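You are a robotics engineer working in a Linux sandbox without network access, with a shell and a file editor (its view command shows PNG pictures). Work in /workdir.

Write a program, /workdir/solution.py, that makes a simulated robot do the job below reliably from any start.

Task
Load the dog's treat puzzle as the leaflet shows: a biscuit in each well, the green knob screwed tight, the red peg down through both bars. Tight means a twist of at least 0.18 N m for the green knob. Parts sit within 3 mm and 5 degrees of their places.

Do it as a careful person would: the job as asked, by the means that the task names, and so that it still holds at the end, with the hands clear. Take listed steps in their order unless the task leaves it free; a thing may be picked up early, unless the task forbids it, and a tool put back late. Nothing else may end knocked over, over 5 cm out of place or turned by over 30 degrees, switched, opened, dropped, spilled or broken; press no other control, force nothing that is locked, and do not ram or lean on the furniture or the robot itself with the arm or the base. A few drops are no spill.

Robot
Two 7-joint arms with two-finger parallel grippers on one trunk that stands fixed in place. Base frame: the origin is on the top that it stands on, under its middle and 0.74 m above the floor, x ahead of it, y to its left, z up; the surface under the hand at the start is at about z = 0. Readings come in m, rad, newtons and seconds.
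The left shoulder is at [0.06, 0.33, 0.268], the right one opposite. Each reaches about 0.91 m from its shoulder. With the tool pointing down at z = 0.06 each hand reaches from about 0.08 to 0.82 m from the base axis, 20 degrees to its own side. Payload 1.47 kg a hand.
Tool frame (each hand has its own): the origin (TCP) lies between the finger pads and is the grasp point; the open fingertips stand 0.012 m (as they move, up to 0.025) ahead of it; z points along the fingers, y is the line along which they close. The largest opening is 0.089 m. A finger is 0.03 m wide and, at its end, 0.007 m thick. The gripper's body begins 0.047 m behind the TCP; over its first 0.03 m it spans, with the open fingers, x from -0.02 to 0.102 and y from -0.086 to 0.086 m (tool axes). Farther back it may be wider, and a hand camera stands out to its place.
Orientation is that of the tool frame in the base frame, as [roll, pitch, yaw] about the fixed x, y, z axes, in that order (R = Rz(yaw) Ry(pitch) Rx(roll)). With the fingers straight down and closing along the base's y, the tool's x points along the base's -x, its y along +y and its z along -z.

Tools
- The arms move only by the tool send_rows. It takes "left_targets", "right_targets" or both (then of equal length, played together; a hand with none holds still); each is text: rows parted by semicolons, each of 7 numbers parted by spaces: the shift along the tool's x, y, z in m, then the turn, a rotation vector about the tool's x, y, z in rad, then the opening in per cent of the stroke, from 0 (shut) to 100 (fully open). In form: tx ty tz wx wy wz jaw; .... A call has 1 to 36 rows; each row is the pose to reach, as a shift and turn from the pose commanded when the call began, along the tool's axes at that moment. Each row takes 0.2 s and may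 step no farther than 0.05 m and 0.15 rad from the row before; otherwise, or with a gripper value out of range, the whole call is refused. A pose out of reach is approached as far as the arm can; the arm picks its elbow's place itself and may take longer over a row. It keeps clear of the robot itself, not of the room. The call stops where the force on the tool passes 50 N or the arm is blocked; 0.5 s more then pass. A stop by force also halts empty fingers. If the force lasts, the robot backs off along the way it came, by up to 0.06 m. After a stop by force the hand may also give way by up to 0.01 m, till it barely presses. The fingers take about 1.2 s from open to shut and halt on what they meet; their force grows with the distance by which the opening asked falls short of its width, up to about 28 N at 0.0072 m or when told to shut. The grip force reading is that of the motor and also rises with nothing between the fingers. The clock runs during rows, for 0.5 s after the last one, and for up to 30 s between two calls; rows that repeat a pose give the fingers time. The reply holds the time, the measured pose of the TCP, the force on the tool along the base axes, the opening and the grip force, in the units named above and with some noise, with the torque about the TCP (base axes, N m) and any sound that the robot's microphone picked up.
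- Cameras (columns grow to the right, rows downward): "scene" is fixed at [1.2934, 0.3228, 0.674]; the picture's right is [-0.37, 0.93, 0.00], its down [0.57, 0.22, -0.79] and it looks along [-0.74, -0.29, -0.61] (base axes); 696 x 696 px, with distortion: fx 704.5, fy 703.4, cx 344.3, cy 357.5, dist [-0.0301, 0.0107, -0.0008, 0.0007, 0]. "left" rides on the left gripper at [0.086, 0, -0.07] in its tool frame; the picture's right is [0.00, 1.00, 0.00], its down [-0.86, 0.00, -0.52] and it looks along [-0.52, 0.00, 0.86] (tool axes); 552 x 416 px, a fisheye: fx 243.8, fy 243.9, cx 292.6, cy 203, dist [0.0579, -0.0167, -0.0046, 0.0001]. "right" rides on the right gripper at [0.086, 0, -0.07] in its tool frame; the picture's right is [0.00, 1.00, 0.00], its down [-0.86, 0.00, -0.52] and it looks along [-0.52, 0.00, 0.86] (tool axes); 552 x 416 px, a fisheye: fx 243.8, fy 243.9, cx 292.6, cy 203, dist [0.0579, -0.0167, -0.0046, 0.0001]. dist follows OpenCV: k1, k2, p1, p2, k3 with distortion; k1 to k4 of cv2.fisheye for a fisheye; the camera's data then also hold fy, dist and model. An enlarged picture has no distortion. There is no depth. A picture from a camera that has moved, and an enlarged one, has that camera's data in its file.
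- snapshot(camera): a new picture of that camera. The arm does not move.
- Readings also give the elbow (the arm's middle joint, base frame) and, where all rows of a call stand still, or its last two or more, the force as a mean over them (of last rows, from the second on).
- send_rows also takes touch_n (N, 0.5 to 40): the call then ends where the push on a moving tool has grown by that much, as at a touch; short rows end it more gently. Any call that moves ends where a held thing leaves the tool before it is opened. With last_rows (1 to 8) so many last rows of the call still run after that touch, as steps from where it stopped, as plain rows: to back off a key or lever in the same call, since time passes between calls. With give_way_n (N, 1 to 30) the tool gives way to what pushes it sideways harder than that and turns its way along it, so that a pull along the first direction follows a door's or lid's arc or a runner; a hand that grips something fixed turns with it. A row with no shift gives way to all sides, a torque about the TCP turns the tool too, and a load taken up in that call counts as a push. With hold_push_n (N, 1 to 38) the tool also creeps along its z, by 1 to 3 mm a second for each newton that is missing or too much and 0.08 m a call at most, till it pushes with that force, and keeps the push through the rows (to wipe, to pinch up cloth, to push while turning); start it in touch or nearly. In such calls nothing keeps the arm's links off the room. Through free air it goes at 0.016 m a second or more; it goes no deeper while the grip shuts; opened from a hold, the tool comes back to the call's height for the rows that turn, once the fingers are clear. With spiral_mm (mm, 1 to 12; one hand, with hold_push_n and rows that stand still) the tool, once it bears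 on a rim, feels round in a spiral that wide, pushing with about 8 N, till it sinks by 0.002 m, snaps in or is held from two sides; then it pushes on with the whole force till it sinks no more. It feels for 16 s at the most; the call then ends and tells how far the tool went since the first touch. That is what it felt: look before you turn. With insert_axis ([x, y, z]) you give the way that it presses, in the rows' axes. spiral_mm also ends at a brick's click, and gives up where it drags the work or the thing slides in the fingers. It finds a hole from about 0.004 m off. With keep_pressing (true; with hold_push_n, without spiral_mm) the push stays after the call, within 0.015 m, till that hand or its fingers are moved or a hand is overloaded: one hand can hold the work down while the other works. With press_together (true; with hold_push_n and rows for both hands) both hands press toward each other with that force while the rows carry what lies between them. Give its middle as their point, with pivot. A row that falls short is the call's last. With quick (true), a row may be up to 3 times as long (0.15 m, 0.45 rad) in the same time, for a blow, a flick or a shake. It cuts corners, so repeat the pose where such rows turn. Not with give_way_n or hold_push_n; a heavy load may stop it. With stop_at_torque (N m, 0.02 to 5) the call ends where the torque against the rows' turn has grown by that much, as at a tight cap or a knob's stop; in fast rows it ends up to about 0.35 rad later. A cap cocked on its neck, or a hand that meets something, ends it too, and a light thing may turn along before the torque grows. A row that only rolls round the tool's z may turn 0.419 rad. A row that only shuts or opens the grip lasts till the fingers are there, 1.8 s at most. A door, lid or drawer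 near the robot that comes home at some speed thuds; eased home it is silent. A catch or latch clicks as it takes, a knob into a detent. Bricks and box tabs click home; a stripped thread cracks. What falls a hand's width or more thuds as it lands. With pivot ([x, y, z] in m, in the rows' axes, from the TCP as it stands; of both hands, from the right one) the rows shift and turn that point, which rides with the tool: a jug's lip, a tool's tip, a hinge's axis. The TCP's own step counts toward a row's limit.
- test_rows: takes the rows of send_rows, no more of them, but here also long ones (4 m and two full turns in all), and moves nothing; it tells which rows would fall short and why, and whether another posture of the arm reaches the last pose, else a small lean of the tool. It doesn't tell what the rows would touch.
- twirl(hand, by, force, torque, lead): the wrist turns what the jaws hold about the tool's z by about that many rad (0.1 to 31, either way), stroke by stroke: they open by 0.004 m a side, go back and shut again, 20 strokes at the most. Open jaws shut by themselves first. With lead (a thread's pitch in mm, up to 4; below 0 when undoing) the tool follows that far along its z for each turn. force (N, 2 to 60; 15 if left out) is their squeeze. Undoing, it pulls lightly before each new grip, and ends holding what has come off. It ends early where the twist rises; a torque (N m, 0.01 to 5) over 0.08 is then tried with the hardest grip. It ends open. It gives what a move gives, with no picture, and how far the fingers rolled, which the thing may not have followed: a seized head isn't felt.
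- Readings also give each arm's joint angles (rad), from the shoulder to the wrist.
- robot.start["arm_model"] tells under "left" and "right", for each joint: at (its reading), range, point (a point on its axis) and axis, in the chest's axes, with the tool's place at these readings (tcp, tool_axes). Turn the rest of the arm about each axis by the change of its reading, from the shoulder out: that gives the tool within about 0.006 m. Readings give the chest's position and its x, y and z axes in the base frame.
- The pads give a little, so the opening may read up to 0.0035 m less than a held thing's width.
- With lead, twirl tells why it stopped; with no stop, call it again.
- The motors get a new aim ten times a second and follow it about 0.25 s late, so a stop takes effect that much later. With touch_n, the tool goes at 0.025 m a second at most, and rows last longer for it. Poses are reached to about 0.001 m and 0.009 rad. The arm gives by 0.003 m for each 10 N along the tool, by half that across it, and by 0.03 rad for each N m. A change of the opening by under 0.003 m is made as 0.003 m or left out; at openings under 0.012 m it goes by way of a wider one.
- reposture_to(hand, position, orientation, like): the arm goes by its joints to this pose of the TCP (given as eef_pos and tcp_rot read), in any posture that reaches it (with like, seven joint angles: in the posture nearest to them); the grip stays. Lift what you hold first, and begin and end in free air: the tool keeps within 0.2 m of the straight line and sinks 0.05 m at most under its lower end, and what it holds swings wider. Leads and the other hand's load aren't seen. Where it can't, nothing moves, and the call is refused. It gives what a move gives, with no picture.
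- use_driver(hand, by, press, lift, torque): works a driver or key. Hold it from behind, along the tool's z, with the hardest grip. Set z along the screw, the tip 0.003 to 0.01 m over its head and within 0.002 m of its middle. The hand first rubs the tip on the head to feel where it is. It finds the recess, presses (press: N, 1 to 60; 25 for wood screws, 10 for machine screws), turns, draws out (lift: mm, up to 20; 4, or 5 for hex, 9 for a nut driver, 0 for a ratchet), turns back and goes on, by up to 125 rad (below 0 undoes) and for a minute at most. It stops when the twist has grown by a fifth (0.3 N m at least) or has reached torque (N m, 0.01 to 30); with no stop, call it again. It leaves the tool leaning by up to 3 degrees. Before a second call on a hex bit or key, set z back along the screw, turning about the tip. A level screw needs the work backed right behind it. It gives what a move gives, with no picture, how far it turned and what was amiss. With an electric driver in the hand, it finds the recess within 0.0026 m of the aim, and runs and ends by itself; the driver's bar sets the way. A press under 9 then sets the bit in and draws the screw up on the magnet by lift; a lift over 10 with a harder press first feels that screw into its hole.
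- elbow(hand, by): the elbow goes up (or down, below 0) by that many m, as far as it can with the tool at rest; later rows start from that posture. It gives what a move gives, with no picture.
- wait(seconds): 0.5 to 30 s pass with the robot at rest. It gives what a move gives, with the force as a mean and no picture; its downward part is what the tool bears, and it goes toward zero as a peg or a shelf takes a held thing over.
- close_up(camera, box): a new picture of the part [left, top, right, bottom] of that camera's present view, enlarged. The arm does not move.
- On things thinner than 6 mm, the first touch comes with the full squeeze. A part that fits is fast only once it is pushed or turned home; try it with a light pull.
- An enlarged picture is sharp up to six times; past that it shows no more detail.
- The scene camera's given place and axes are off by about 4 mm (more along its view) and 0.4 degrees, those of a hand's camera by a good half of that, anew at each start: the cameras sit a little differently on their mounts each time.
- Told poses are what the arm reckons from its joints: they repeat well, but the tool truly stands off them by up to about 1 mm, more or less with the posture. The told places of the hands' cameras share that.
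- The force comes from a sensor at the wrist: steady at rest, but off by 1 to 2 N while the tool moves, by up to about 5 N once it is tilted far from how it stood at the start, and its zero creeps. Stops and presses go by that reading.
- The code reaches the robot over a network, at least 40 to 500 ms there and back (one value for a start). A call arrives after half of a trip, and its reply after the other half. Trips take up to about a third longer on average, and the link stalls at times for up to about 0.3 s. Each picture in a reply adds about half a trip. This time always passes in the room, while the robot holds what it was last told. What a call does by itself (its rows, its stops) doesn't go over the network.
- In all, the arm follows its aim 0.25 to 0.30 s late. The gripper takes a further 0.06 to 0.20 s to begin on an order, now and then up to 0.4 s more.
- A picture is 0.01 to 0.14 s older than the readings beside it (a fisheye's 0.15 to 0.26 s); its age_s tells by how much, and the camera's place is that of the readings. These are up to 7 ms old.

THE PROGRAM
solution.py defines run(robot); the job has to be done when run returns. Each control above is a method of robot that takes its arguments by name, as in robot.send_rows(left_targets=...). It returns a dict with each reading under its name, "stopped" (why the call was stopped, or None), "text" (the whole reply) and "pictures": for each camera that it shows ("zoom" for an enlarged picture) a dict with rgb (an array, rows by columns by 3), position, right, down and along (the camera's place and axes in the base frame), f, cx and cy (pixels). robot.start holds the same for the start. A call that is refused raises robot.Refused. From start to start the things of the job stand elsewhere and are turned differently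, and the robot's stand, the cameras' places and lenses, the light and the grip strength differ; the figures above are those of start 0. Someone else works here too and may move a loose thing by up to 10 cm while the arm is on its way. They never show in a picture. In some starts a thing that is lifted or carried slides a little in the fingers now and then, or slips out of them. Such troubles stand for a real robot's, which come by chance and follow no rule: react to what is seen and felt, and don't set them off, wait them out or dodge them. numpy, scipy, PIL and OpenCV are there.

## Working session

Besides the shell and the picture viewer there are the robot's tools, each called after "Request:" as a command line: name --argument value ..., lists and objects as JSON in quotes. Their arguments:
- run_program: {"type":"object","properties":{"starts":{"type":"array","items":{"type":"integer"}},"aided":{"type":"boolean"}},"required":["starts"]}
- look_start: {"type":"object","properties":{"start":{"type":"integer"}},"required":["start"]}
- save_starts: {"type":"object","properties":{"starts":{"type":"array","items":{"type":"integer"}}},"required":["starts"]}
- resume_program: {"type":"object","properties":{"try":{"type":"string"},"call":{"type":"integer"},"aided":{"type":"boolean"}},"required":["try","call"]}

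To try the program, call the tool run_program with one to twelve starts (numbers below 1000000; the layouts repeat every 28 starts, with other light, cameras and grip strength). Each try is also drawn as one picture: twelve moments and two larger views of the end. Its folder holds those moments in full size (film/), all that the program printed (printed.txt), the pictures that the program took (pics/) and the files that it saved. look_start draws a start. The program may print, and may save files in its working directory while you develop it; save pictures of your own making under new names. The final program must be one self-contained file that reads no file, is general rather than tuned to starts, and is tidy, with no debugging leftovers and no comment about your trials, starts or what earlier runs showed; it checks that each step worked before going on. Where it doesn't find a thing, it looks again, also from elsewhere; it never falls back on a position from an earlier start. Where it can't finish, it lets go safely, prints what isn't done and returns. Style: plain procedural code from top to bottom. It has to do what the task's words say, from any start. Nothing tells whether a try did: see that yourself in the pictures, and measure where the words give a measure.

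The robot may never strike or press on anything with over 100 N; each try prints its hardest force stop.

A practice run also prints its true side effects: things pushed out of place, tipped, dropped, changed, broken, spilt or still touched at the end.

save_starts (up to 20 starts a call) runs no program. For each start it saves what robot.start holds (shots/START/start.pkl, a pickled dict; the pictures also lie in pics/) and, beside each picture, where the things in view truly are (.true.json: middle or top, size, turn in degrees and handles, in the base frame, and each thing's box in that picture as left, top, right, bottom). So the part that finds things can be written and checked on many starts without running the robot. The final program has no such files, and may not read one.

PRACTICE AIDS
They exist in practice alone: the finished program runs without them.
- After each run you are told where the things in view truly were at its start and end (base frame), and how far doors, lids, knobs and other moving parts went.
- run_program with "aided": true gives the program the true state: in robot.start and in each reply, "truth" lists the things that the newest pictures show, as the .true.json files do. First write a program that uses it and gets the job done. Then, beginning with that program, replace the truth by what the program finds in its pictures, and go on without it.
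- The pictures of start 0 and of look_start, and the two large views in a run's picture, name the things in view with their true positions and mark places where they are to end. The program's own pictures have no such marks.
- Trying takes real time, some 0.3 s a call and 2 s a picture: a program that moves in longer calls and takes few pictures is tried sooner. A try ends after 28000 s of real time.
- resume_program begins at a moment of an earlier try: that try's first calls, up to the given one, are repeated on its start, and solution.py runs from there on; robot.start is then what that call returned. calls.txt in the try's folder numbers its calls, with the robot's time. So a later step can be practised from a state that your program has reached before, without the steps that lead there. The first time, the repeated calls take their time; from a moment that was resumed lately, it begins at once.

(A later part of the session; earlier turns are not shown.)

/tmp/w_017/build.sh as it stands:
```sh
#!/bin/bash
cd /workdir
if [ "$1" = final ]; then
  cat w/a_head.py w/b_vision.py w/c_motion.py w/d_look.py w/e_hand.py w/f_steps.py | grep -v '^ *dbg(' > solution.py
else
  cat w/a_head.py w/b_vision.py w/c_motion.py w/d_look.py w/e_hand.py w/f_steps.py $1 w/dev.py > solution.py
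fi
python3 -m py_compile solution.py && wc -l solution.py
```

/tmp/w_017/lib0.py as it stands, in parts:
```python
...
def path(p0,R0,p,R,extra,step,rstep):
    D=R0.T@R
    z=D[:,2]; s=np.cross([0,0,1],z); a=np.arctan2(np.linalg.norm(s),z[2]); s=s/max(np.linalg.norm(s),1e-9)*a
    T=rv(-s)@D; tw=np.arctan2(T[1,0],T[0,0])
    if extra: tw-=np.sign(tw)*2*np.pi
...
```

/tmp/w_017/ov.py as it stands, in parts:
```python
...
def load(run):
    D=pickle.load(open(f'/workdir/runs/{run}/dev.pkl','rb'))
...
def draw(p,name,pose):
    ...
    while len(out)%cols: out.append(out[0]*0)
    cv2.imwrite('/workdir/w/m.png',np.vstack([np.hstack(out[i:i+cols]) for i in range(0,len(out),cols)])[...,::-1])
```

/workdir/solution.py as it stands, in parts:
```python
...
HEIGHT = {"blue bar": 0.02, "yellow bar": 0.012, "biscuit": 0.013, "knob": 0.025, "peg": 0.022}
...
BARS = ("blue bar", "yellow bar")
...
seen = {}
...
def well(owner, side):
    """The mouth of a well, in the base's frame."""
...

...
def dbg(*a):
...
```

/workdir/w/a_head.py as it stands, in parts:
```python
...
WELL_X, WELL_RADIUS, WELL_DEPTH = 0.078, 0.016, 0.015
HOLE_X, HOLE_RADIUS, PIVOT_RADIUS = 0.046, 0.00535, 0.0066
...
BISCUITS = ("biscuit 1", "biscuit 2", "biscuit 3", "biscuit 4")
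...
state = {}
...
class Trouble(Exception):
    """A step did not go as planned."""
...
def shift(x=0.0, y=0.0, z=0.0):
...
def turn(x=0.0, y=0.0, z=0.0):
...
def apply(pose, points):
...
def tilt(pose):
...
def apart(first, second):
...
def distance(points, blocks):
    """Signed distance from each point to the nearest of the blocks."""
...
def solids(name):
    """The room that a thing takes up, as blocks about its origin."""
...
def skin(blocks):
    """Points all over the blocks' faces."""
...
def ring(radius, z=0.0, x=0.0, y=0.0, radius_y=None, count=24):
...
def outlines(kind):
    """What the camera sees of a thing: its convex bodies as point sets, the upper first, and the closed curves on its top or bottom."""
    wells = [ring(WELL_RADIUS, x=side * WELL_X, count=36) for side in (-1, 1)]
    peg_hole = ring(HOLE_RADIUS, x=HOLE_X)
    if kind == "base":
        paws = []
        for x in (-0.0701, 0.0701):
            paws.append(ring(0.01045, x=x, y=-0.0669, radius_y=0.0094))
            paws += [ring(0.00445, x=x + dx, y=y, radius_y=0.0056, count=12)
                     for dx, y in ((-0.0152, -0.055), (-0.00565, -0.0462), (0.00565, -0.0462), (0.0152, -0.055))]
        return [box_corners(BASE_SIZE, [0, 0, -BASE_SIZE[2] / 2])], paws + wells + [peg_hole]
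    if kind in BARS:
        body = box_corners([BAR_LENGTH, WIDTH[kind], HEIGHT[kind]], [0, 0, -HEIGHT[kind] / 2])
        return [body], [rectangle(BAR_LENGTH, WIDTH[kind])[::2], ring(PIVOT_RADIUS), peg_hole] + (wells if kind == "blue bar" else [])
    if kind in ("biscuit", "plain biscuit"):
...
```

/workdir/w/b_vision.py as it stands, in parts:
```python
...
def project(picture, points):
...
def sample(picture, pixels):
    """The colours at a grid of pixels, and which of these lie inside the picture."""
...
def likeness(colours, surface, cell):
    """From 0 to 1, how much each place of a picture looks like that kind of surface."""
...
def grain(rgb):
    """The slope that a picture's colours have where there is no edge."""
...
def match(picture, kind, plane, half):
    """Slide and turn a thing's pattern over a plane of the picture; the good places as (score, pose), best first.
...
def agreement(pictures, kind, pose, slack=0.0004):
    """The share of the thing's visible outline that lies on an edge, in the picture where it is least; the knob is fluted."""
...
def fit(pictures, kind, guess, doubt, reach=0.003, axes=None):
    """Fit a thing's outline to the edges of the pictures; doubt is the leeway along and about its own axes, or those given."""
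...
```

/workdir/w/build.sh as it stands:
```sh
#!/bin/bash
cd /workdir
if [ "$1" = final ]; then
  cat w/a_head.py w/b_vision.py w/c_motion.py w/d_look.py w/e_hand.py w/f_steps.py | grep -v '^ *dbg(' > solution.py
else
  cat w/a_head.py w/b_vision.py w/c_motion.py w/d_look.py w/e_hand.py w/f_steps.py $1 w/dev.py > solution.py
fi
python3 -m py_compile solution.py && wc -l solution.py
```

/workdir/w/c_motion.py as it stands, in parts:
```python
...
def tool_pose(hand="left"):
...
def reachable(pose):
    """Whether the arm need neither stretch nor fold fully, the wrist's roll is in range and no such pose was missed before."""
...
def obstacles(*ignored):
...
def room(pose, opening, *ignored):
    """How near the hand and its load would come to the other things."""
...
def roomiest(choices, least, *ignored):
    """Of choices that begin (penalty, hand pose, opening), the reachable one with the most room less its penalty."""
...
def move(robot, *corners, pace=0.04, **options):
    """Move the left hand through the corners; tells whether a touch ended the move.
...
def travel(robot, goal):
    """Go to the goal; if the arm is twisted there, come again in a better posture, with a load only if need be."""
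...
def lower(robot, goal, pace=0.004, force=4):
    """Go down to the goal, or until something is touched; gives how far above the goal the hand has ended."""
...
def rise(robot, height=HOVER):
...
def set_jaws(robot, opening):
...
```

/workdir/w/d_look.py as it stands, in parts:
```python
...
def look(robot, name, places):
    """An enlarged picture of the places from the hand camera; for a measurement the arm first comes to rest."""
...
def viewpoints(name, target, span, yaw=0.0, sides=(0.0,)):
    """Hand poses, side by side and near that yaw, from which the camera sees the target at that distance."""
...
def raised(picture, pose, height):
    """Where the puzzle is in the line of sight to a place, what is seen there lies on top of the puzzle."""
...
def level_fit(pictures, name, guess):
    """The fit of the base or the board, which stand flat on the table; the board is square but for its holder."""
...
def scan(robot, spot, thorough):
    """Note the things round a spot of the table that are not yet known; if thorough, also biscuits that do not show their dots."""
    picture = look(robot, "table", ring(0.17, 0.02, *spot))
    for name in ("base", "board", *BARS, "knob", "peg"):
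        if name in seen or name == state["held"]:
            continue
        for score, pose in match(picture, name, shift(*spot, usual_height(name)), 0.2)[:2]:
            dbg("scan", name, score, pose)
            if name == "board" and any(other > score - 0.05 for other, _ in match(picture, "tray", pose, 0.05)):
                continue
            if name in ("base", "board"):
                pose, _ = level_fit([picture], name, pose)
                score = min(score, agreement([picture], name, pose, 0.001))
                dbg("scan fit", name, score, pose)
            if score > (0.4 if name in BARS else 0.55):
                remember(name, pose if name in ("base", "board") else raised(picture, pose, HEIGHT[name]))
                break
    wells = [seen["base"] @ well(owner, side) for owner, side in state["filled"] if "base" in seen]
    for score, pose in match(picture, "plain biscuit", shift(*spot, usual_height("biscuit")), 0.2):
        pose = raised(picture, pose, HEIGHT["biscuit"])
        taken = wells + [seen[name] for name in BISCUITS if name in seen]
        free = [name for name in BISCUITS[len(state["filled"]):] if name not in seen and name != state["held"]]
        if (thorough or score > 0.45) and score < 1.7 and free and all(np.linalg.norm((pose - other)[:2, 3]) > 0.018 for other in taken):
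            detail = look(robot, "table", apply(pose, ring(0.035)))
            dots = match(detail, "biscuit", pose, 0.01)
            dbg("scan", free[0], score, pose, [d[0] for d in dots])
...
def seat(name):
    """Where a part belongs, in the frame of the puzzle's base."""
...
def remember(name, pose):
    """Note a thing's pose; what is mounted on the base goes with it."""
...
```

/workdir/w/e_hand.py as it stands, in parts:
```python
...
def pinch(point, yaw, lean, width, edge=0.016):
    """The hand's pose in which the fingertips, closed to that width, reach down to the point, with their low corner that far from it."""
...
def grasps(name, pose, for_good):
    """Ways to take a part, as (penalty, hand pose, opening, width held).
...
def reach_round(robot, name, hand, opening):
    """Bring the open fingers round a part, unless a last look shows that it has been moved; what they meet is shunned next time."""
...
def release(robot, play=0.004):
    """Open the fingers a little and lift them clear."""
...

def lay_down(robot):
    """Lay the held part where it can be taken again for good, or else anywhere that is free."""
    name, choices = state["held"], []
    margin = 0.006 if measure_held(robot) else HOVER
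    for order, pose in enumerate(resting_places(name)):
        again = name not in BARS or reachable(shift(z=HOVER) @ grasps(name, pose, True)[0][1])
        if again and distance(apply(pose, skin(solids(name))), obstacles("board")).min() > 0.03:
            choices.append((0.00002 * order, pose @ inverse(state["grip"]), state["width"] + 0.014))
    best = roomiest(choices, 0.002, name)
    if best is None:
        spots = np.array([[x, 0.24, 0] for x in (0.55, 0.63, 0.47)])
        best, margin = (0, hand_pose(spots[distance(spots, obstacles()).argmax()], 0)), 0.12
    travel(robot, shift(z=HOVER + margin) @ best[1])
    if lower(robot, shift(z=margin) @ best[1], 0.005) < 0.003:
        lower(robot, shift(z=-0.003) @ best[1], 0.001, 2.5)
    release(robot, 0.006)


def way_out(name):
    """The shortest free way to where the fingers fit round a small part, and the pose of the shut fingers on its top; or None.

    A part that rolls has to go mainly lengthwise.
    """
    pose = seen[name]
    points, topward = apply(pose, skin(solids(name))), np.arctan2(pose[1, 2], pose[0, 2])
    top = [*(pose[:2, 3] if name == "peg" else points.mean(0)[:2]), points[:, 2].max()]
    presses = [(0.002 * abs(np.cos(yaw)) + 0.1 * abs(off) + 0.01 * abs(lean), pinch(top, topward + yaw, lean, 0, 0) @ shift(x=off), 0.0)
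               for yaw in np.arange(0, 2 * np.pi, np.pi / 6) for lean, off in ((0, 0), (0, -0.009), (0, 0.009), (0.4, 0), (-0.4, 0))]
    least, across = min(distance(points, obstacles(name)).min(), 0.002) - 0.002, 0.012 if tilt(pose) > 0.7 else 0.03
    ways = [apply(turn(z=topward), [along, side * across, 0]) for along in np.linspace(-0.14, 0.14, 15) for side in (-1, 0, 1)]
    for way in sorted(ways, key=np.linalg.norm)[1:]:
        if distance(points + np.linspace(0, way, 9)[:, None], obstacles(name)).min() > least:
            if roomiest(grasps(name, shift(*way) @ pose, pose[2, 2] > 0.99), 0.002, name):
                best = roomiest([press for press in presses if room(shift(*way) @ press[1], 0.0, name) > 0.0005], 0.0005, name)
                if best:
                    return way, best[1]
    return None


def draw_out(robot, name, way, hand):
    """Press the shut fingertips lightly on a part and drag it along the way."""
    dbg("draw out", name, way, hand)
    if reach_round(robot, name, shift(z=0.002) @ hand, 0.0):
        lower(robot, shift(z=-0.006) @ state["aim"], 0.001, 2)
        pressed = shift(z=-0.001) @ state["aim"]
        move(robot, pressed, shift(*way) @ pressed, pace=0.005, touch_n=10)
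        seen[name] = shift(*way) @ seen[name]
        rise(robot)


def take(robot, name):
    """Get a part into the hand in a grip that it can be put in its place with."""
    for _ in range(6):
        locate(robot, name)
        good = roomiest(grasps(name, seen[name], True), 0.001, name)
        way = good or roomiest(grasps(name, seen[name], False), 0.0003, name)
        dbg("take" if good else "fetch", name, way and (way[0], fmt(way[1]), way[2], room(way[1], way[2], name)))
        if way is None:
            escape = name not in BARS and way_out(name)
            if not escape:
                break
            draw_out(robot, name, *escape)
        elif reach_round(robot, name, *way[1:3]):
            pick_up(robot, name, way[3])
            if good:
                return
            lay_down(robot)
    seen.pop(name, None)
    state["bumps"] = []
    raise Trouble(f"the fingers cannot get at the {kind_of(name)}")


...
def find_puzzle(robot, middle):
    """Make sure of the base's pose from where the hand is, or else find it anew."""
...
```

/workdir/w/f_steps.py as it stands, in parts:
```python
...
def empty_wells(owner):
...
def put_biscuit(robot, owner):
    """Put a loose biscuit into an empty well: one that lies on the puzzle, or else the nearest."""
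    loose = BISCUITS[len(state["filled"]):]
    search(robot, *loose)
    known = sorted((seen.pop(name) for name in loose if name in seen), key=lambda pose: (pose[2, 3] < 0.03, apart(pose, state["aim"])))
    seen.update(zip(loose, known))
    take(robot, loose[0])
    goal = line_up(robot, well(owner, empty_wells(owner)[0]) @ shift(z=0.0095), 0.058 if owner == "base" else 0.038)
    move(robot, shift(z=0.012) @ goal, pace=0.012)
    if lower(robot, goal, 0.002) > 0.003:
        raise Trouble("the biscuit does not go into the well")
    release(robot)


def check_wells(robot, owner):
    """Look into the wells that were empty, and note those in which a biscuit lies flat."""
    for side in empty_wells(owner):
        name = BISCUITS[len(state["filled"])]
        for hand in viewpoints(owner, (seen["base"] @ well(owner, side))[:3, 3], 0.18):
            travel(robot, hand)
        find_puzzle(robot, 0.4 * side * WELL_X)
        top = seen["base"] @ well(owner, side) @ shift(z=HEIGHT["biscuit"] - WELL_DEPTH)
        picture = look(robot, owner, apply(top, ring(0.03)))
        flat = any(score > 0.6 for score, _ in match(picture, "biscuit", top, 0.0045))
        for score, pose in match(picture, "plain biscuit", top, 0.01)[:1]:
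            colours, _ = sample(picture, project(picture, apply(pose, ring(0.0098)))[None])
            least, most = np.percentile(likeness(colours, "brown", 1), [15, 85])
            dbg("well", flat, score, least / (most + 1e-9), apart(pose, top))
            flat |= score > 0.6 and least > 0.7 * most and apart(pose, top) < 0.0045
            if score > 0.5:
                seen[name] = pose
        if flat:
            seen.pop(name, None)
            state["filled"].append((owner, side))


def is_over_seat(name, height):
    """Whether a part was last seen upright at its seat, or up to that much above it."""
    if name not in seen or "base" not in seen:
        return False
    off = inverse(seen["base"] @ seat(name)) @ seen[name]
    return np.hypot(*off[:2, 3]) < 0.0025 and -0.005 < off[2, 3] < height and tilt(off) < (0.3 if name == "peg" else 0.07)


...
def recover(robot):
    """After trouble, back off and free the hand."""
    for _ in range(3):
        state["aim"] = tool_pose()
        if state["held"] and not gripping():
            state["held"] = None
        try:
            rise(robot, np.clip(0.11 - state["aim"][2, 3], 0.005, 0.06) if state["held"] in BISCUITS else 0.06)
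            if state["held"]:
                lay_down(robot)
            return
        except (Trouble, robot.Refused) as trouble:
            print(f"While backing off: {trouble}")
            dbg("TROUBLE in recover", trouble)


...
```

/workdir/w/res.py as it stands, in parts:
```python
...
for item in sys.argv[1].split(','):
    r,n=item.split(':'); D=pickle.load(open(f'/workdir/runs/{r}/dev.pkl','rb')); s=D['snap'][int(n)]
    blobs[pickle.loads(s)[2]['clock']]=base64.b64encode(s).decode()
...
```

```bash
cd /workdir; cat > w/t21.py <<'E'
import sys,glob
exec(open('/workdir/w/ov.py').read().split("if __name__")[0])
for d in sorted(glob.glob('/workdir/runs/02[368]*'))[int(sys.argv[1])::2]:
    r=d.split('/')[-1]
    if r.endswith('t12'): continue
    D=pickle.load(open(d+'/dev.pkl','rb')); T=[t for t in D['truth'] if 'puzzle base' in t['name']][0]['centre']
    P=[(n,{**p,'rgb':cv2.imdecode(p['rgb'],1)}) for n,name,p in D['pics'] if name=='table' and p['f']<700][:(9 if r=='028_start11' else 2)]
    out=[]
    for n,p in P:
        p['grain']=grain(p['rgb']); p.setdefault('screens',p['cover'])
        for score,pose in match(p,'base',shift(0.56,0.0,0.038),0.2)[:2]:
            lv,_=level_fit([p],'base',pose); a=agreement([p],'base',lv,0.001)
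            fr=fit([p],'base',lv,[0.003,0.003,0.006,0.01,0.01,0.02],0.004); b=agreement([p],'base',fr,0.001)
            out.append('%s %.2f/%.2f/%.2f'%('T' if np.hypot(*(pose[:2,3]-T[:2]))<0.02 else 'f',score,a,b))
    print(r,'  '.join(out),flush=True)
E
python3 w/t21.py 0 > /tmp/o0 2>&1 & python3 w/t21.py 1 > /tmp/o1 2>&1; wait; cat /tmp/o0 /tmp/o1 | cut -c1-260
```

```text
023_start0 T 0.80/1.00/1.00  f 0.53/0.38/0.39  T 0.77/1.00/1.00  f 0.51/0.37/0.37
023_start11 T 0.57/0.54/1.00  f 0.38/0.23/0.36  T 0.61/0.65/1.00  f 0.41/0.22/0.34
023_start2 T 0.80/1.00/1.00  f 0.56/0.37/0.37  T 0.75/1.00/1.00  f 0.50/0.34/0.34
023_start4 T 0.79/0.71/1.00  f 0.56/0.30/0.38  T 0.81/1.00/1.00  f 0.55/0.35/0.35
023_start7 T 0.78/0.99/0.99  f 0.56/0.35/0.36  T 0.78/1.00/1.00  f 0.55/0.35/0.35
026_start18 T 0.75/0.77/1.00  f 0.55/0.31/0.37  T 0.70/1.00/1.00  f 0.51/0.34/0.34
026_start20 T 0.70/0.46/1.00  f 0.47/0.25/0.39  T 0.68/0.56/1.00  f 0.45/0.22/0.33
026_start23 T 0.77/0.83/0.98  f 0.54/0.30/0.36  T 0.76/1.00/1.00  f 0.52/0.37/0.37
026_start27 T 0.80/1.00/1.00  f 0.55/0.35/0.37  T 0.78/1.00/1.00  f 0.55/0.35/0.36
028_start1 T 0.78/0.99/0.99  f 0.53/0.35/0.36  T 0.81/1.00/1.00  f 0.52/0.36/0.37
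028_start14 T 0.77/0.88/1.00  f 0.54/0.34/0.34  T 0.72/1.00/1.00  f 0.51/0.38/0.38
028_start23 T 0.79/0.80/0.99  f 0.50/0.30/0.35  T 0.76/0.99/1.00  f 0.52/0.37/0.36
028_start26 T 0.74/0.64/1.00  f 0.51/0.30/0.36  T 0.80/0.99/1.00  f 0.55/0.34/0.36
023_start10 T 0.68/0.65/0.98  f 0.47/0.30/0.35  T 0.73/0.99/0.99  f 0.51/0.39/0.38
023_start13 T 0.67/0.48/1.00  f 0.46/0.25/0.36  T 0.73/0.54/1.00  f 0.50/0.22/0.33
023_start25 T 0.80/1.00/1.00  f 0.56/0.38/0.38  T 0.79/1.00/1.00  f 0.55/0.35/0.34
023_start6 T 0.82/1.00/1.00  f 0.52/0.39/0.39  T 0.78/1.00/1.00  f 0.51/0.33/0.33
023_start9 T 0.74/0.69/1.00  f 0.48/0.28/0.38  T 0.75/0.54/0.98  f 0.49/0.22/0.33
026_start16 T 0.78/1.00/1.00  f 0.51/0.35/0.35  T 0.80/1.00/1.00  f 0.52/0.36/0.36
026_start19 T 0.78/0.63/1.00  f 0.55/0.30/0.36  T 0.75/1.00/1.00  f 0.55/0.35/0.36
026_start22 T 0.70/0.52/0.98  f 0.48/0.29/0.40  T 0.75/0.58/1.00  f 0.52/0.23/0.31
026_start24 T 0.76/0.63/1.00  f 0.52/0.29/0.37  T 0.77/0.61/1.00  f 0.49/0.23/0.32
026_start43 T 0.81/0.94/1.00  f 0.55/0.37/0.39  T 0.80/1.00/1.00  f 0.55/0.34/0.35
028_start11 T 0.73/0.47/1.00  f 0.51/0.26/0.39  T 0.64/0.52/1.00  f 0.44/0.23/0.34  f 0.40/0.30/0.34
028_start21 T 0.82/1.00/1.00  f 0.55/0.39/0.39  T 0.80/1.00/1.00  f 0.58/0.32/0.32
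028_start24 T 0.77/0.68/0.99  f 0.52/0.27/0.38  T 0.78/0.59/1.00  f 0.50/0.23/0.31
028_start3 T 0.81/1.00/1.00  f 0.56/0.35/0.36  T 0.79/1.00/1.00  f 0.52/0.36/0.36
```

```bash
cd /workdir; cat > /tmp/e.py <<'E'
import sys; sys.path.insert(0,'/workdir/w'); from sub import *
cut(Dl,'''            if name == "board" and any(other > score - 0.05''','''    wells = [seen["base"] @ well(owner, side)''','''            if score < (0.4 if name in ("base", *BARS) else 0.55):
                break
            if name == "board" and any(other > score - 0.05 for other, _ in match(picture, "tray", pose, 0.05)):
                continue
            if name in ("base", "board"):
                pose, _ = level_fit([picture], name, pose)
                loose = fit([picture], name, pose, [0.003, 0.003, 0.006, 0.01, 0.01, 0.02], 0.004)
                dbg("scan fit", name, agreement([picture], name, loose, 0.001), pose)
                if agreement([picture], name, loose, 0.001) < 0.55:
                    continue
            remember(name, pose if name in ("base", "board") else raised(picture, pose, HEIGHT[name]))
            break
''')
E
python3 /tmp/e.py; sed -n '/^def scan/,/^def search/p' w/d_look.py; w/build.sh; python3 -m pyflakes solution.py 2>&1 | head
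```

```text
def scan(robot, spot, thorough):
    """Note the things round a spot of the table that are not yet known; if thorough, also biscuits that do not show their dots."""
    picture = look(robot, "table", ring(0.17, 0.02, *spot))
    for name in ("base", "board", *BARS, "knob", "peg"):
        if name in seen or name == state["held"]:
            continue
        for score, pose in match(picture, name, shift(*spot, usual_height(name)), 0.2)[:2]:
            dbg("scan", name, score, pose)
            if score < (0.4 if name in ("base", *BARS) else 0.55):
                break
            if name == "board" and any(other > score - 0.05 for other, _ in match(picture, "tray", pose, 0.05)):
                continue
            if name in ("base", "board"):
                pose, _ = level_fit([picture], name, pose)
                loose = fit([picture], name, pose, [0.003, 0.003, 0.006, 0.01, 0.01, 0.02], 0.004)
                dbg("scan fit", name, agreement([picture], name, loose, 0.001), pose)
                if agreement([picture], name, loose, 0.001) < 0.55:
                    continue
            remember(name, pose if name in ("base", "board") else raised(picture, pose, HEIGHT[name]))
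            break
    wells = [seen["base"] @ well(owner, side) for owner, side in state["filled"] if "base" in seen]
    for score, pose in match(picture, "plain biscuit", shift(*spot, usual_height("biscuit")), 0.2):
        pose = raised(picture, pose, HEIGHT["biscuit"])
        taken = wells + [seen[name] for name in BISCUITS if name in seen]
        free = [name for name in BISCUITS[len(state["filled"]):] if name not in seen and name != state["held"]]
        if (thorough or score > 0.45) and score < 1.7 and free and all(np.linalg.norm((pose - other)[:2, 3]) > 0.018 for other in taken):
            detail = look(robot, "table", apply(pose, ring(0.035)))
            dots = match(detail, "biscuit", pose, 0.01)
            dbg("scan", free[0], score, pose, [d[0] for d in dots])
            if dots and dots[0][0] > 0.4:
                seen[free[0]] = dots[0][1]
            elif thorough:
                pose, share = tumbled_fit([detail], "plain biscuit", pose[:3, 3] - [0, 0, 0.004], HEIGHT["biscuit"])
                dbg("plain", pose, share); FITS.append((len(DEV), "table", pose))
                if share > 0.8:
                    seen[free[0]] = pose


def search(robot, *names):
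1469 solution.py
python3.13: No module named pyflakes
```

```bash
cd /workdir; cat > w/t22.py <<'E'
import sys,glob,pickle,numpy as np
np.set_printoptions(precision=1,suppress=True)
first=True
for d in sorted(sum([glob.glob('/workdir/runs/%s*'%p) for p in sys.argv[1:]],[])):
    D=pickle.load(open(d+'/dev.pkl','rb')); C=D['calls']; out=[]; prev=0; base=None; blue=None
    for i,c in enumerate(C):
        st,sn,rd=pickle.loads(D['snap'][i])
        T=c[2].get('truth') or []
        for t in T:
            if 'puzzle base' in t['name']: base=t
        if len(st['filled'])>prev:
            prev=len(st['filled']); owner,side=st['filled'][-1]
            TT=C[i-1][2]['truth']; b=[t for t in TT if 'puzzle base' in t['name']] if owner=='base' else [t for t in TT if t['name']=='blue bar']
            b=b[0] if b else base
            if first: print(b); first=False
            y=np.radians(b['yaw']); ws=[np.array(b['centre'][:2])+s*0.078*np.array([np.cos(y),np.sin(y)]) for s in(-1,1)]
            w=min(ws,key=lambda w:np.linalg.norm(w-(sn['base']@[side*.078,0,0,1])[:2]))
            bs=[t for t in TT if t['name']=='dog biscuit' and abs(t['centre'][2]-(0.03 if owner=='base' else 0.05))<0.005]
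            if bs:
                o=min((np.array(t['centre'][:2])-w for t in bs),key=np.linalg.norm)*1000
                # tilt of the hand at the last release
                k=max(j for j in range(i) if pickle.loads(D['snap'][j])[0]['held'])
                s2,_,r2=pickle.loads(D['snap'][k])
                from scipy.spatial.transform import Rotation as R
                M=R.from_euler('xyz',r2['left_tcp_rot']).as_matrix(); G=M@s2['grip'][:3,:3]
                out.append('%4.1f(t%2.0f)'%(np.linalg.norm(o),np.degrees(np.arccos(abs(G[2,2])))))
    print(d.split('/')[-1],*out)
E
python3 w/t22.py 022 023 026 028
```

```text
022_start13
022_start20
022_start22
022_start23
022_start24
022_start27
{'name': 'treat puzzle base', 'centre': [0.582, 0.007, 0.042], 'size': [0.24, 0.18, 0.084], 'yaw': 176.0, 'tilt': 0, 'foot_top_z': [0.0, 0.084]}
023_start0  0.5(t 0)  1.3(t 0)  0.9(t 0)  1.3(t 0)
023_start10  1.0(t 0)  3.0(t 0)  2.2(t 0)  1.0(t 0)
023_start11  1.1(t 0)  1.4(t 0)  1.1(t 0)  1.1(t 0)
023_start13  0.3(t 0)  1.7(t 0)  2.0(t 0)  1.1(t 0)
023_start2  1.6(t 0)  1.1(t 0)  2.3(t 0)  0.3(t 0)
023_start25  1.4(t 0)  2.2(t 0)  2.4(t 0)  1.4(t 0)
023_start4  1.0(t 0)  0.0(t 0)  2.0(t 0)  1.0(t 0)
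023_start6  0.9(t 0)  2.8(t 0)  2.9(t 0)  1.4(t 0)
023_start7  0.7(t 0)  1.3(t 0)  1.3(t 0)  2.4(t 0)
023_start9  0.9(t 0)  1.7(t 0)  0.9(t 0)  1.4(t 0)
026_start12
026_start16  3.2(t 0)  1.3(t 0)  0.3(t 0)  1.3(t 0)
026_start18  0.6(t 0)  0.4(t 0)  2.0(t 0)  1.2(t 0)
026_start19  2.2(t 0)  1.4(t 0)  1.1(t 0)  1.2(t 0)
026_start20  2.1(t 0)  3.3(t 0)  1.2(t 0)  1.1(t 0)
026_start22  3.1(t 0)  1.1(t 0)  2.2(t 0)  0.0(t 0)
026_start23  2.0(t 0)  1.1(t 0)  2.0(t 0)  0.7(t 0)
026_start24  0.9(t 0)  0.1(t 0)  2.9(t 0)  0.1(t 0)
026_start27  0.0(t 0)  2.8(t 0)  2.2(t 0)  1.4(t 0)
026_start43  3.0(t 0)  4.2(t 0)  4.0(t 0)  0.7(t 0)
028_start1  1.0(t 0)  1.9(t 0)  0.9(t 0)  2.3(t 0)
028_start11  1.7(t 0)  0.4(t 0)  1.2(t 0)  0.4(t 0)
028_start14  1.4(t 0)  0.0(t 0)  1.0(t 0)  2.2(t 0)
028_start21  1.9(t 0)  1.7(t 0)  1.0(t 0)  0.6(t 0)
028_start23  2.1(t 0)  1.1(t 0)  2.3(t 0)  1.7(t 0)
028_start24  1.9(t 0)  0.9(t 0)  1.9(t 0)  0.1(t 0)
028_start26  1.0(t 0)  0.0(t 0)  1.0(t 0)  0.0(t 0)
028_start3  3.2(t 0)  2.2(t 0)  1.0(t 0)  0.0(t 0)
```

```bash
cd /workdir; cat > w/t23.py <<'E'
import sys,glob
exec(open('/workdir/w/ov.py').read().split("if __name__")[0])
np.set_printoptions(precision=1,suppress=True,floatmode='fixed',sign=' ')
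L=sorted(sum([glob.glob('/workdir/runs/%s*'%p) for p in sys.argv[2:]],[]))
for d in L[int(sys.argv[1])::2]:
    D=pickle.load(open(d+'/dev.pkl','rb')); C=D['calls']; out=[]; prev=0; SN=[pickle.loads(D['snap'][i]) for i in range(len(C))]
    for i,(st,sn,rd) in enumerate(SN):
        if len(st['filled'])>prev:
            prev=len(st['filled']); owner,side=st['filled'][-1]
            n,_,p=[x for x in D['pics'] if x[0]<=i and x[1]==owner][-1]; p={**p,'rgb':cv2.imdecode(p['rgb'],1)}; p['grain']=grain(p['rgb']); p['cover']=p['screens']=p['cover'][:13]
            mouth=sn['base']@(np.eye(4) if owner=='base' else seat(owner))@shift(x=side*WELL_X); top=mouth@shift(z=-0.002)
            m=match(p,'biscuit',top,0.0055)
            if not m: out.append('none'); continue
            b=fit([p],'biscuit',m[0][1],[.001,.001,0,0,0,.1],0.001)
            _o=outlines; outlines=lambda k:([],[ring(WELL_RADIUS,count=72)])
            w=fit([p],'w',mouth,[.001,.001,0,0,0,0],0.0012); outlines=_o
            k=max(j for j in range(i) if SN[j][0]['held']); s2,sn2,r2=SN[k]; state['reading']=r2; T=tool_pose()
            off=T[:3,:3].T@(b[:3,3]-w[:3,3])*1000; aim=T[:3,:3].T@((T@s2['grip'])[:3,3]-w[:3,3])*1000
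            out.append('%s|%.1f aim%s'%(off[:2],np.hypot(*(b-w)[:2,3])*1000,aim[:2]))
    print(d.split('/')[-1][-7:],*out,flush=True)
E
python3 w/t23.py 0 026 028 > /tmp/o0 2>&1 & python3 w/t23.py 1 026 028 > /tmp/o1 2>&1; wait; cat /tmp/o0 /tmp/o1 | cut -c1-200
```

```text
start12
start18 [-0.1 -0.3]|0.4 aim[-0.5 -0.5] [ 0.2 -0.1]|0.1 aim[-0.1 -0.0] [-1.1  0.0]|1.2 aim[-1.0 -0.3] [-0.7  0.7]|1.1 aim[-0.4  0.5]
start20 [-1.3  0.1]|1.4 aim[-1.2 -0.4] [-2.3 -0.9]|2.6 aim[-0.6 -0.5] [-1.0 -0.2]|1.1 aim[-0.9 -0.2] [-0.3 -0.0]|0.3 aim[-0.4  0.2]
start23 [-2.2  0.5]|2.3 aim[-0.8 -0.4] [-1.1 -1.0]|1.6 aim[-0.1 -0.8] [-1.3  0.3]|1.4 aim[-0.7 -0.8] [ 0.1 -0.5]|0.5 aim[-0.6 -0.7]
start27 [-0.3  0.3]|0.5 aim[-0.2 -0.0] [-2.4  1.6]|2.9 aim[-0.0 -0.0] [-2.0  1.8]|2.7 aim[-0.8  0.0] [-0.5 -1.2]|1.6 aim[-1.8 -1.1]
_start1 [-1.0  0.9]|1.4 aim[-0.8  0.9] [-1.2  1.2]|1.7 aim[-0.7  0.2] [-0.7 -1.2]|1.6 aim[-2.4 -0.5] [-2.5 -0.4]|2.6 aim[-0.8 -0.4]
start14 [-1.3 -0.7]|1.6 aim[-0.4 -0.6] [-0.1  0.3]|0.3 aim[-0.5  0.6] [-0.8 -0.6]|1.1 aim[-1.1 -0.1] [-1.3  0.9]|1.6 aim[-0.7  0.1]
start23 [-1.6 -0.4]|1.7 aim[-1.0 -0.3] [-0.9 -0.4]|1.0 aim[-0.1 -0.4] [-1.7  1.5]|2.3 aim[-0.8 -0.0] [-0.0  1.2]|1.2 aim[ 0.5  0.9]
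start26 [-0.3 -0.5]|0.6 aim[-0.4  0.0] [ 0.2 -0.3]|0.3 aim[ 0.1  0.3] [-1.2  0.1]|0.8 aim[ 1.2  0.4] [ 0.0 -0.1]|0.1 aim[ 0.7 -0.4]
start16 [-2.9 -1.5]|3.4 aim[-1.0 -0.2] [-0.4  1.2]|1.3 aim[-0.6  0.1] [ 0.2 -0.6]|0.9 aim[ 0.9 -0.2] [-1.3  0.4]|1.4 aim[-0.0 -0.4]
start19 [-1.4  2.2]|2.6 aim[-0.1  0.3] [-1.1  0.8]|1.4 aim[-0.4 -0.4] [-0.8  0.6]|1.0 aim[ 0.3  1.7] [-0.5  1.0]|1.5 aim[-1.9  0.4]
start22 [-3.0  1.1]|3.3 aim[-0.5 -0.0] [-0.6 -0.6]|0.9 aim[-0.4  0.4] [-2.4 -1.2]|2.8 aim[-1.2  0.7] [-0.5  0.1]|0.6 aim[-0.8 -0.3]
start24 [-0.4  0.0]|0.4 aim[-0.3 -0.1] [-0.4  0.1]|0.5 aim[-0.1 -0.1] [-2.0 -0.8]|2.2 aim[-0.5  0.0] [-0.4 -0.8]|1.2 aim[-2.3 -0.9]
start43 [-2.1  1.9]|2.9 aim[-1.1  0.4] [-1.9  2.6]|3.2 aim[-0.8  0.5] [-3.0 -1.8]|3.6 aim[-1.2 -1.1] [-0.4 -0.2]|0.5 aim[-0.1 -0.4]
start11 [-0.5  0.6]|0.8 aim[-0.5  0.1] [-0.2  0.2]|0.4 aim[ 0.5 -0.2] [-0.5 -1.4]|1.5 aim[-0.3 -1.4] [ 0.6 -0.5]|0.5 aim[-1.6 -1.5]
start21 [-0.5 -0.9]|1.1 aim[-0.7 -0.5] [-1.4  0.2]|1.5 aim[-0.5 -0.6] [-1.1 -0.3]|1.2 aim[-0.8 -1.1] [ 0.3 -0.6]|0.6 aim[ 0.2 -0.8]
start24 [-2.3  1.3]|2.7 aim[-1.0 -0.5] [ 0.1 -0.5]|0.5 aim[ 0.4  0.1] [-1.0  0.3]|1.1 aim[-1.1  0.3] [-0.1 -1.0]|1.1 aim[-2.2 -0.3]
_start3 [-2.7  1.3]|3.1 aim[-0.6  0.1] [-2.1  0.5]|2.2 aim[-0.7 -0.6] [-1.1  0.4]|1.2 aim[-0.4  1.1] [ 0.5 -0.8]|0.9 aim[ 0.8 -1.2]
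```

```bash
cd /workdir; cat > /tmp/e.py <<'E'
import sys; sys.path.insert(0,'/workdir/w'); from sub import *
cut(H,'def draw_out(robot, name, way, hand):','def take(robot, name):','''def drag(robot, way):
    """From just above a part, press the shut fingertips lightly on it and draw it along the way."""
    dbg("drag", way, state["aim"])
    lower(robot, shift(z=-0.007) @ state["aim"], 0.0006, 2)
    pressed = shift(z=-0.001) @ state["aim"]
    move(robot, pressed, shift(*way) @ pressed, pace=0.003, touch_n=8)
    rise(robot)


''')
sub(H,'''            escape = name not in BARS and way_out(name)
            if not escape:
                break
            draw_out(robot, name, *escape)
''','''            hand, escape = way_out(name)
            if reach_round(robot, name, shift(z=0.002) @ hand, 0.0):
                drag(robot, escape)
''')
cut(H,'def way_out(name):','def drag(','''def way_out(name):
    """The pose of the shut fingers on a part's top, and the shortest free way to where they fit round it.

    A part that rolls has to go mainly lengthwise.
    """
    pose, blocks = seen[name], obstacles(name)
    points, topward = apply(pose, skin(solids(name))), np.arctan2(pose[1, 2], pose[0, 2])
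    top = [*(pose[:2, 3] if name == "peg" else points.mean(0)[:2]), points[:, 2].max()]
    presses = [(0.002 * abs(np.cos(yaw)) + 0.1 * abs(off) + 0.01 * abs(lean), pinch(top, topward + yaw, lean, 0, 0) @ shift(x=off), 0.0)
               for yaw in np.arange(0, 2 * np.pi, np.pi / 6) for lean, off in ((0, 0), (0, -0.009), (0, 0.009), (0.4, 0), (-0.4, 0))]
    least, across = min(distance(points, blocks).min(), 0.002) - 0.002, 0.012 if tilt(pose) > 0.7 else 0.03
    ways = [apply(turn(z=topward), [along, side * across, 0]) for along in np.linspace(-0.14, 0.14, 15) for side in (-1, 0, 1)]
    for way in [] if name in BARS else sorted(ways, key=np.linalg.norm)[1:]:
        free = distance(points + np.linspace(0, way, 9)[:, None], blocks).min() > least
        if free and roomiest(grasps(name, shift(*way) @ pose, pose[2, 2] > 0.99), 0.002, name):
            best = roomiest([press for press in presses if room(shift(*way) @ press[1], 0.0, name) > 0.0005], 0.0005, name)
            if best:
                return best[1], way
    return None, None


''')
sub(H,'''            hand, escape = way_out(name)
''','''            hand, escape = way_out(name)
            if hand is None:
                break
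''')
sub(H,'''                drag(robot, escape)
''','''                drag(robot, escape)
                seen[name] = shift(*escape) @ seen[name]
''')
# lay down
sub(H,'''def lay_down(robot):''','''def set_down(robot, hand, margin):
    """Lower the held part toward the hand's pose, slowly from the margin above it, and let go where it touches."""
    if lower(robot, shift(z=margin) @ hand, 0.005) < 0.003:
        lower(robot, shift(z=-0.003) @ hand, 0.001, 2.5)
    release(robot, 0.006)


def lay_down(robot):''')
sub(H,'''    if lower(robot, shift(z=margin) @ best[1], 0.005) < 0.003:
        lower(robot, shift(z=-0.003) @ best[1], 0.001, 2.5)
    release(robot, 0.006)
''','''    set_down(robot, best[1], margin)
''')
sub(H,'''again = name not in BARS or reachable(''','''again = name not in BARS or "base" not in seen or reachable(''')
sub(S,'''    """After trouble, back off and free the hand."""
    for _ in range(3):''','''    """After trouble, back off and free the hand; a part that cannot be carried off is set down where it is."""
    for last in (False, False, True):''')
sub(S,'''            if state["held"]:
                lay_down(robot)
''','''            if state["held"] and last:
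                set_down(robot, shift(z=-state["aim"][2, 3]) @ state["aim"], 0.12)
            elif state["held"]:
                lay_down(robot)
''')
sub(A,'''    peg_hole = ring(HOLE_RADIUS, x=HOLE_X)
''','''    peg_hole = ring(HOLE_RADIUS, x=HOLE_X)
    if kind == "well":
        return [], [ring(WELL_RADIUS, count=72)]
''')
cut(S,'def check_wells(robot, owner):','def is_over_seat(','''def look_into(robot, owner, side):
    """Where the top of a well's biscuit belongs, and where it is if it lies flat there; one that lies askew is noted as loose."""
    name = BISCUITS[len(state["filled"])]
    for hand in viewpoints(owner, (seen["base"] @ well(owner, side))[:3, 3], 0.18):
        travel(robot, hand)
    find_puzzle(robot, 0.4 * side * WELL_X)
    mouth = seen["base"] @ well(owner, side)
    picture = look(robot, owner, apply(mouth, ring(0.03)))
    top = fit([picture], "well", mouth, [0.001, 0.001, 0, 0, 0, 0], 0.0015) @ shift(z=HEIGHT["biscuit"] - WELL_DEPTH)
    flat = [pose for score, pose in match(picture, "biscuit", top, 0.0045) if score > 0.6]
    for score, pose in match(picture, "plain biscuit", top, 0.01)[:1]:
        colours, _ = sample(picture, project(picture, apply(pose, ring(0.0098)))[None])
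        least, most = np.percentile(likeness(colours, "brown", 1), [15, 85])
        dbg("well", len(flat), score, least / (most + 1e-9), apart(pose, top), "off", flat and np.round((flat[0] - top)[:2, 3] * 1000, 1), "mouth", np.round((top - mouth)[:2, 3] * 1000, 1))
        if score > 0.6 and least > 0.7 * most and apart(pose, top) < 0.0045:
            flat.append(pose)
        if score > 0.5 and not flat:
            seen[name] = pose
    return top, flat[0] if flat else None


def centre_biscuit(robot, owner, top, biscuit):
    """Draw a biscuit to the middle of its well with an edge of the shut fingertips."""
    point = (top[:3, 3] + biscuit[:3, 3]) / 2
    best = roomiest([(0.001 * abs(yaw), pinch(point, yaw, lean, 0, 0), 0.0) for yaw in np.arange(-2, 2.1, 0.5) for lean in (0.4, -0.4)],
                    0.002, owner)
    if best:
        set_jaws(robot, 0.0)
        travel(robot, shift(z=0.02) @ best[1])
        if lower(robot, shift(z=0.002) @ best[1], 0.003) < 0.001:
            drag(robot, top[:3, 3] - biscuit[:3, 3])
        else:
            rise(robot)


def check_wells(robot, owner):
    """Look into the wells that were empty, and note those in which a biscuit lies flat, once it is near the middle."""
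    for side in empty_wells(owner):
        top, biscuit = look_into(robot, owner, side)
        for _ in range(2):
            if biscuit is not None and apart(top, biscuit) > 0.0016:
                centre_biscuit(robot, owner, top, biscuit)
                top, biscuit = look_into(robot, owner, side)
        if biscuit is not None:
            state["filled"].append((owner, side))


''')
sub(S,'''        raise Trouble("the biscuit does not go into the well")
    release(robot)
''','''        raise Trouble("the biscuit does not go into the well")
    release(robot, 0.0012)
    del seen[loose[0]]
''')
E
python3 /tmp/e.py; sed -n '/^def put_biscuit/,/^def look_into/p' w/f_steps.py; w/build.sh
```

```text
def put_biscuit(robot, owner):
    """Put a loose biscuit into an empty well: one that lies on the puzzle, or else the nearest."""
    loose = BISCUITS[len(state["filled"]):]
    search(robot, *loose)
    known = sorted((seen.pop(name) for name in loose if name in seen), key=lambda pose: (pose[2, 3] < 0.03, apart(pose, state["aim"])))
    seen.update(zip(loose, known))
    take(robot, loose[0])
    goal = line_up(robot, well(owner, empty_wells(owner)[0]) @ shift(z=0.0095), 0.058 if owner == "base" else 0.038)
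    move(robot, shift(z=0.012) @ goal, pace=0.012)
    if lower(robot, goal, 0.002) > 0.003:
        raise Trouble("the biscuit does not go into the well")
    release(robot, 0.0012)
    del seen[loose[0]]


def look_into(robot, owner, side):
1504 solution.py
```

```bash
cd /workdir; cat > /tmp/e.py <<'E'
import sys; sys.path.insert(0,'/workdir/w'); from sub import *
sub(S,'''        if biscuit is not None:
            state["filled"].append((owner, side))''','''        if biscuit is not None:
            seen.pop(BISCUITS[len(state["filled"])], None)
            state["filled"].append((owner, side))''')
E
python3 /tmp/e.py; w/build.sh; cat > w/t24.py <<'E'
import sys,glob
exec(open('/workdir/w/ov.py').read().split("if __name__")[0])
out=[]
for r in ('026_start43','026_start22','028_start1','028_start24','026_start16'):
    D=pickle.load(open(f'/workdir/runs/{r}/dev.pkl','rb')); prev=0
    for i in range(len(D['calls'])):
        st,sn,rd=pickle.loads(D['snap'][i])
        if len(st['filled'])>prev:
            prev=len(st['filled']); owner,side=st['filled'][-1]
            n,_,p=[x for x in D['pics'] if x[0]<=i and x[1]==owner][-1]; p={**p,'rgb':cv2.imdecode(p['rgb'],1)}; p['grain']=grain(p['rgb']); p['cover']=p['screens']=p['cover'][:13]
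            mouth=sn['base']@(np.eye(4) if owner=='base' else seat(owner))@shift(x=side*WELL_X)
            w=fit([p],'well',mouth,[.001,.001,0,0,0,0],0.0015); top=w@shift(z=-0.002)
            im=draw(p,'well',w); m=match(p,'biscuit',top,0.0045)
            cv2.putText(im,'%.1f %.2f'%(apart(m[0][1],top)*1000,m[0][0]) if m else 'none',(5,40),0,1.4,(255,255,255),3)
            out.append(cv2.resize(im,(300,300),interpolation=cv2.INTER_AREA))
cv2.imwrite('/workdir/w/m.png',np.hstack([np.vstack(out[i:i+4]) for i in range(0,len(out),4)])[...,::-1])
E
python3 w/t24.py
```

```text
1505 solution.py
```

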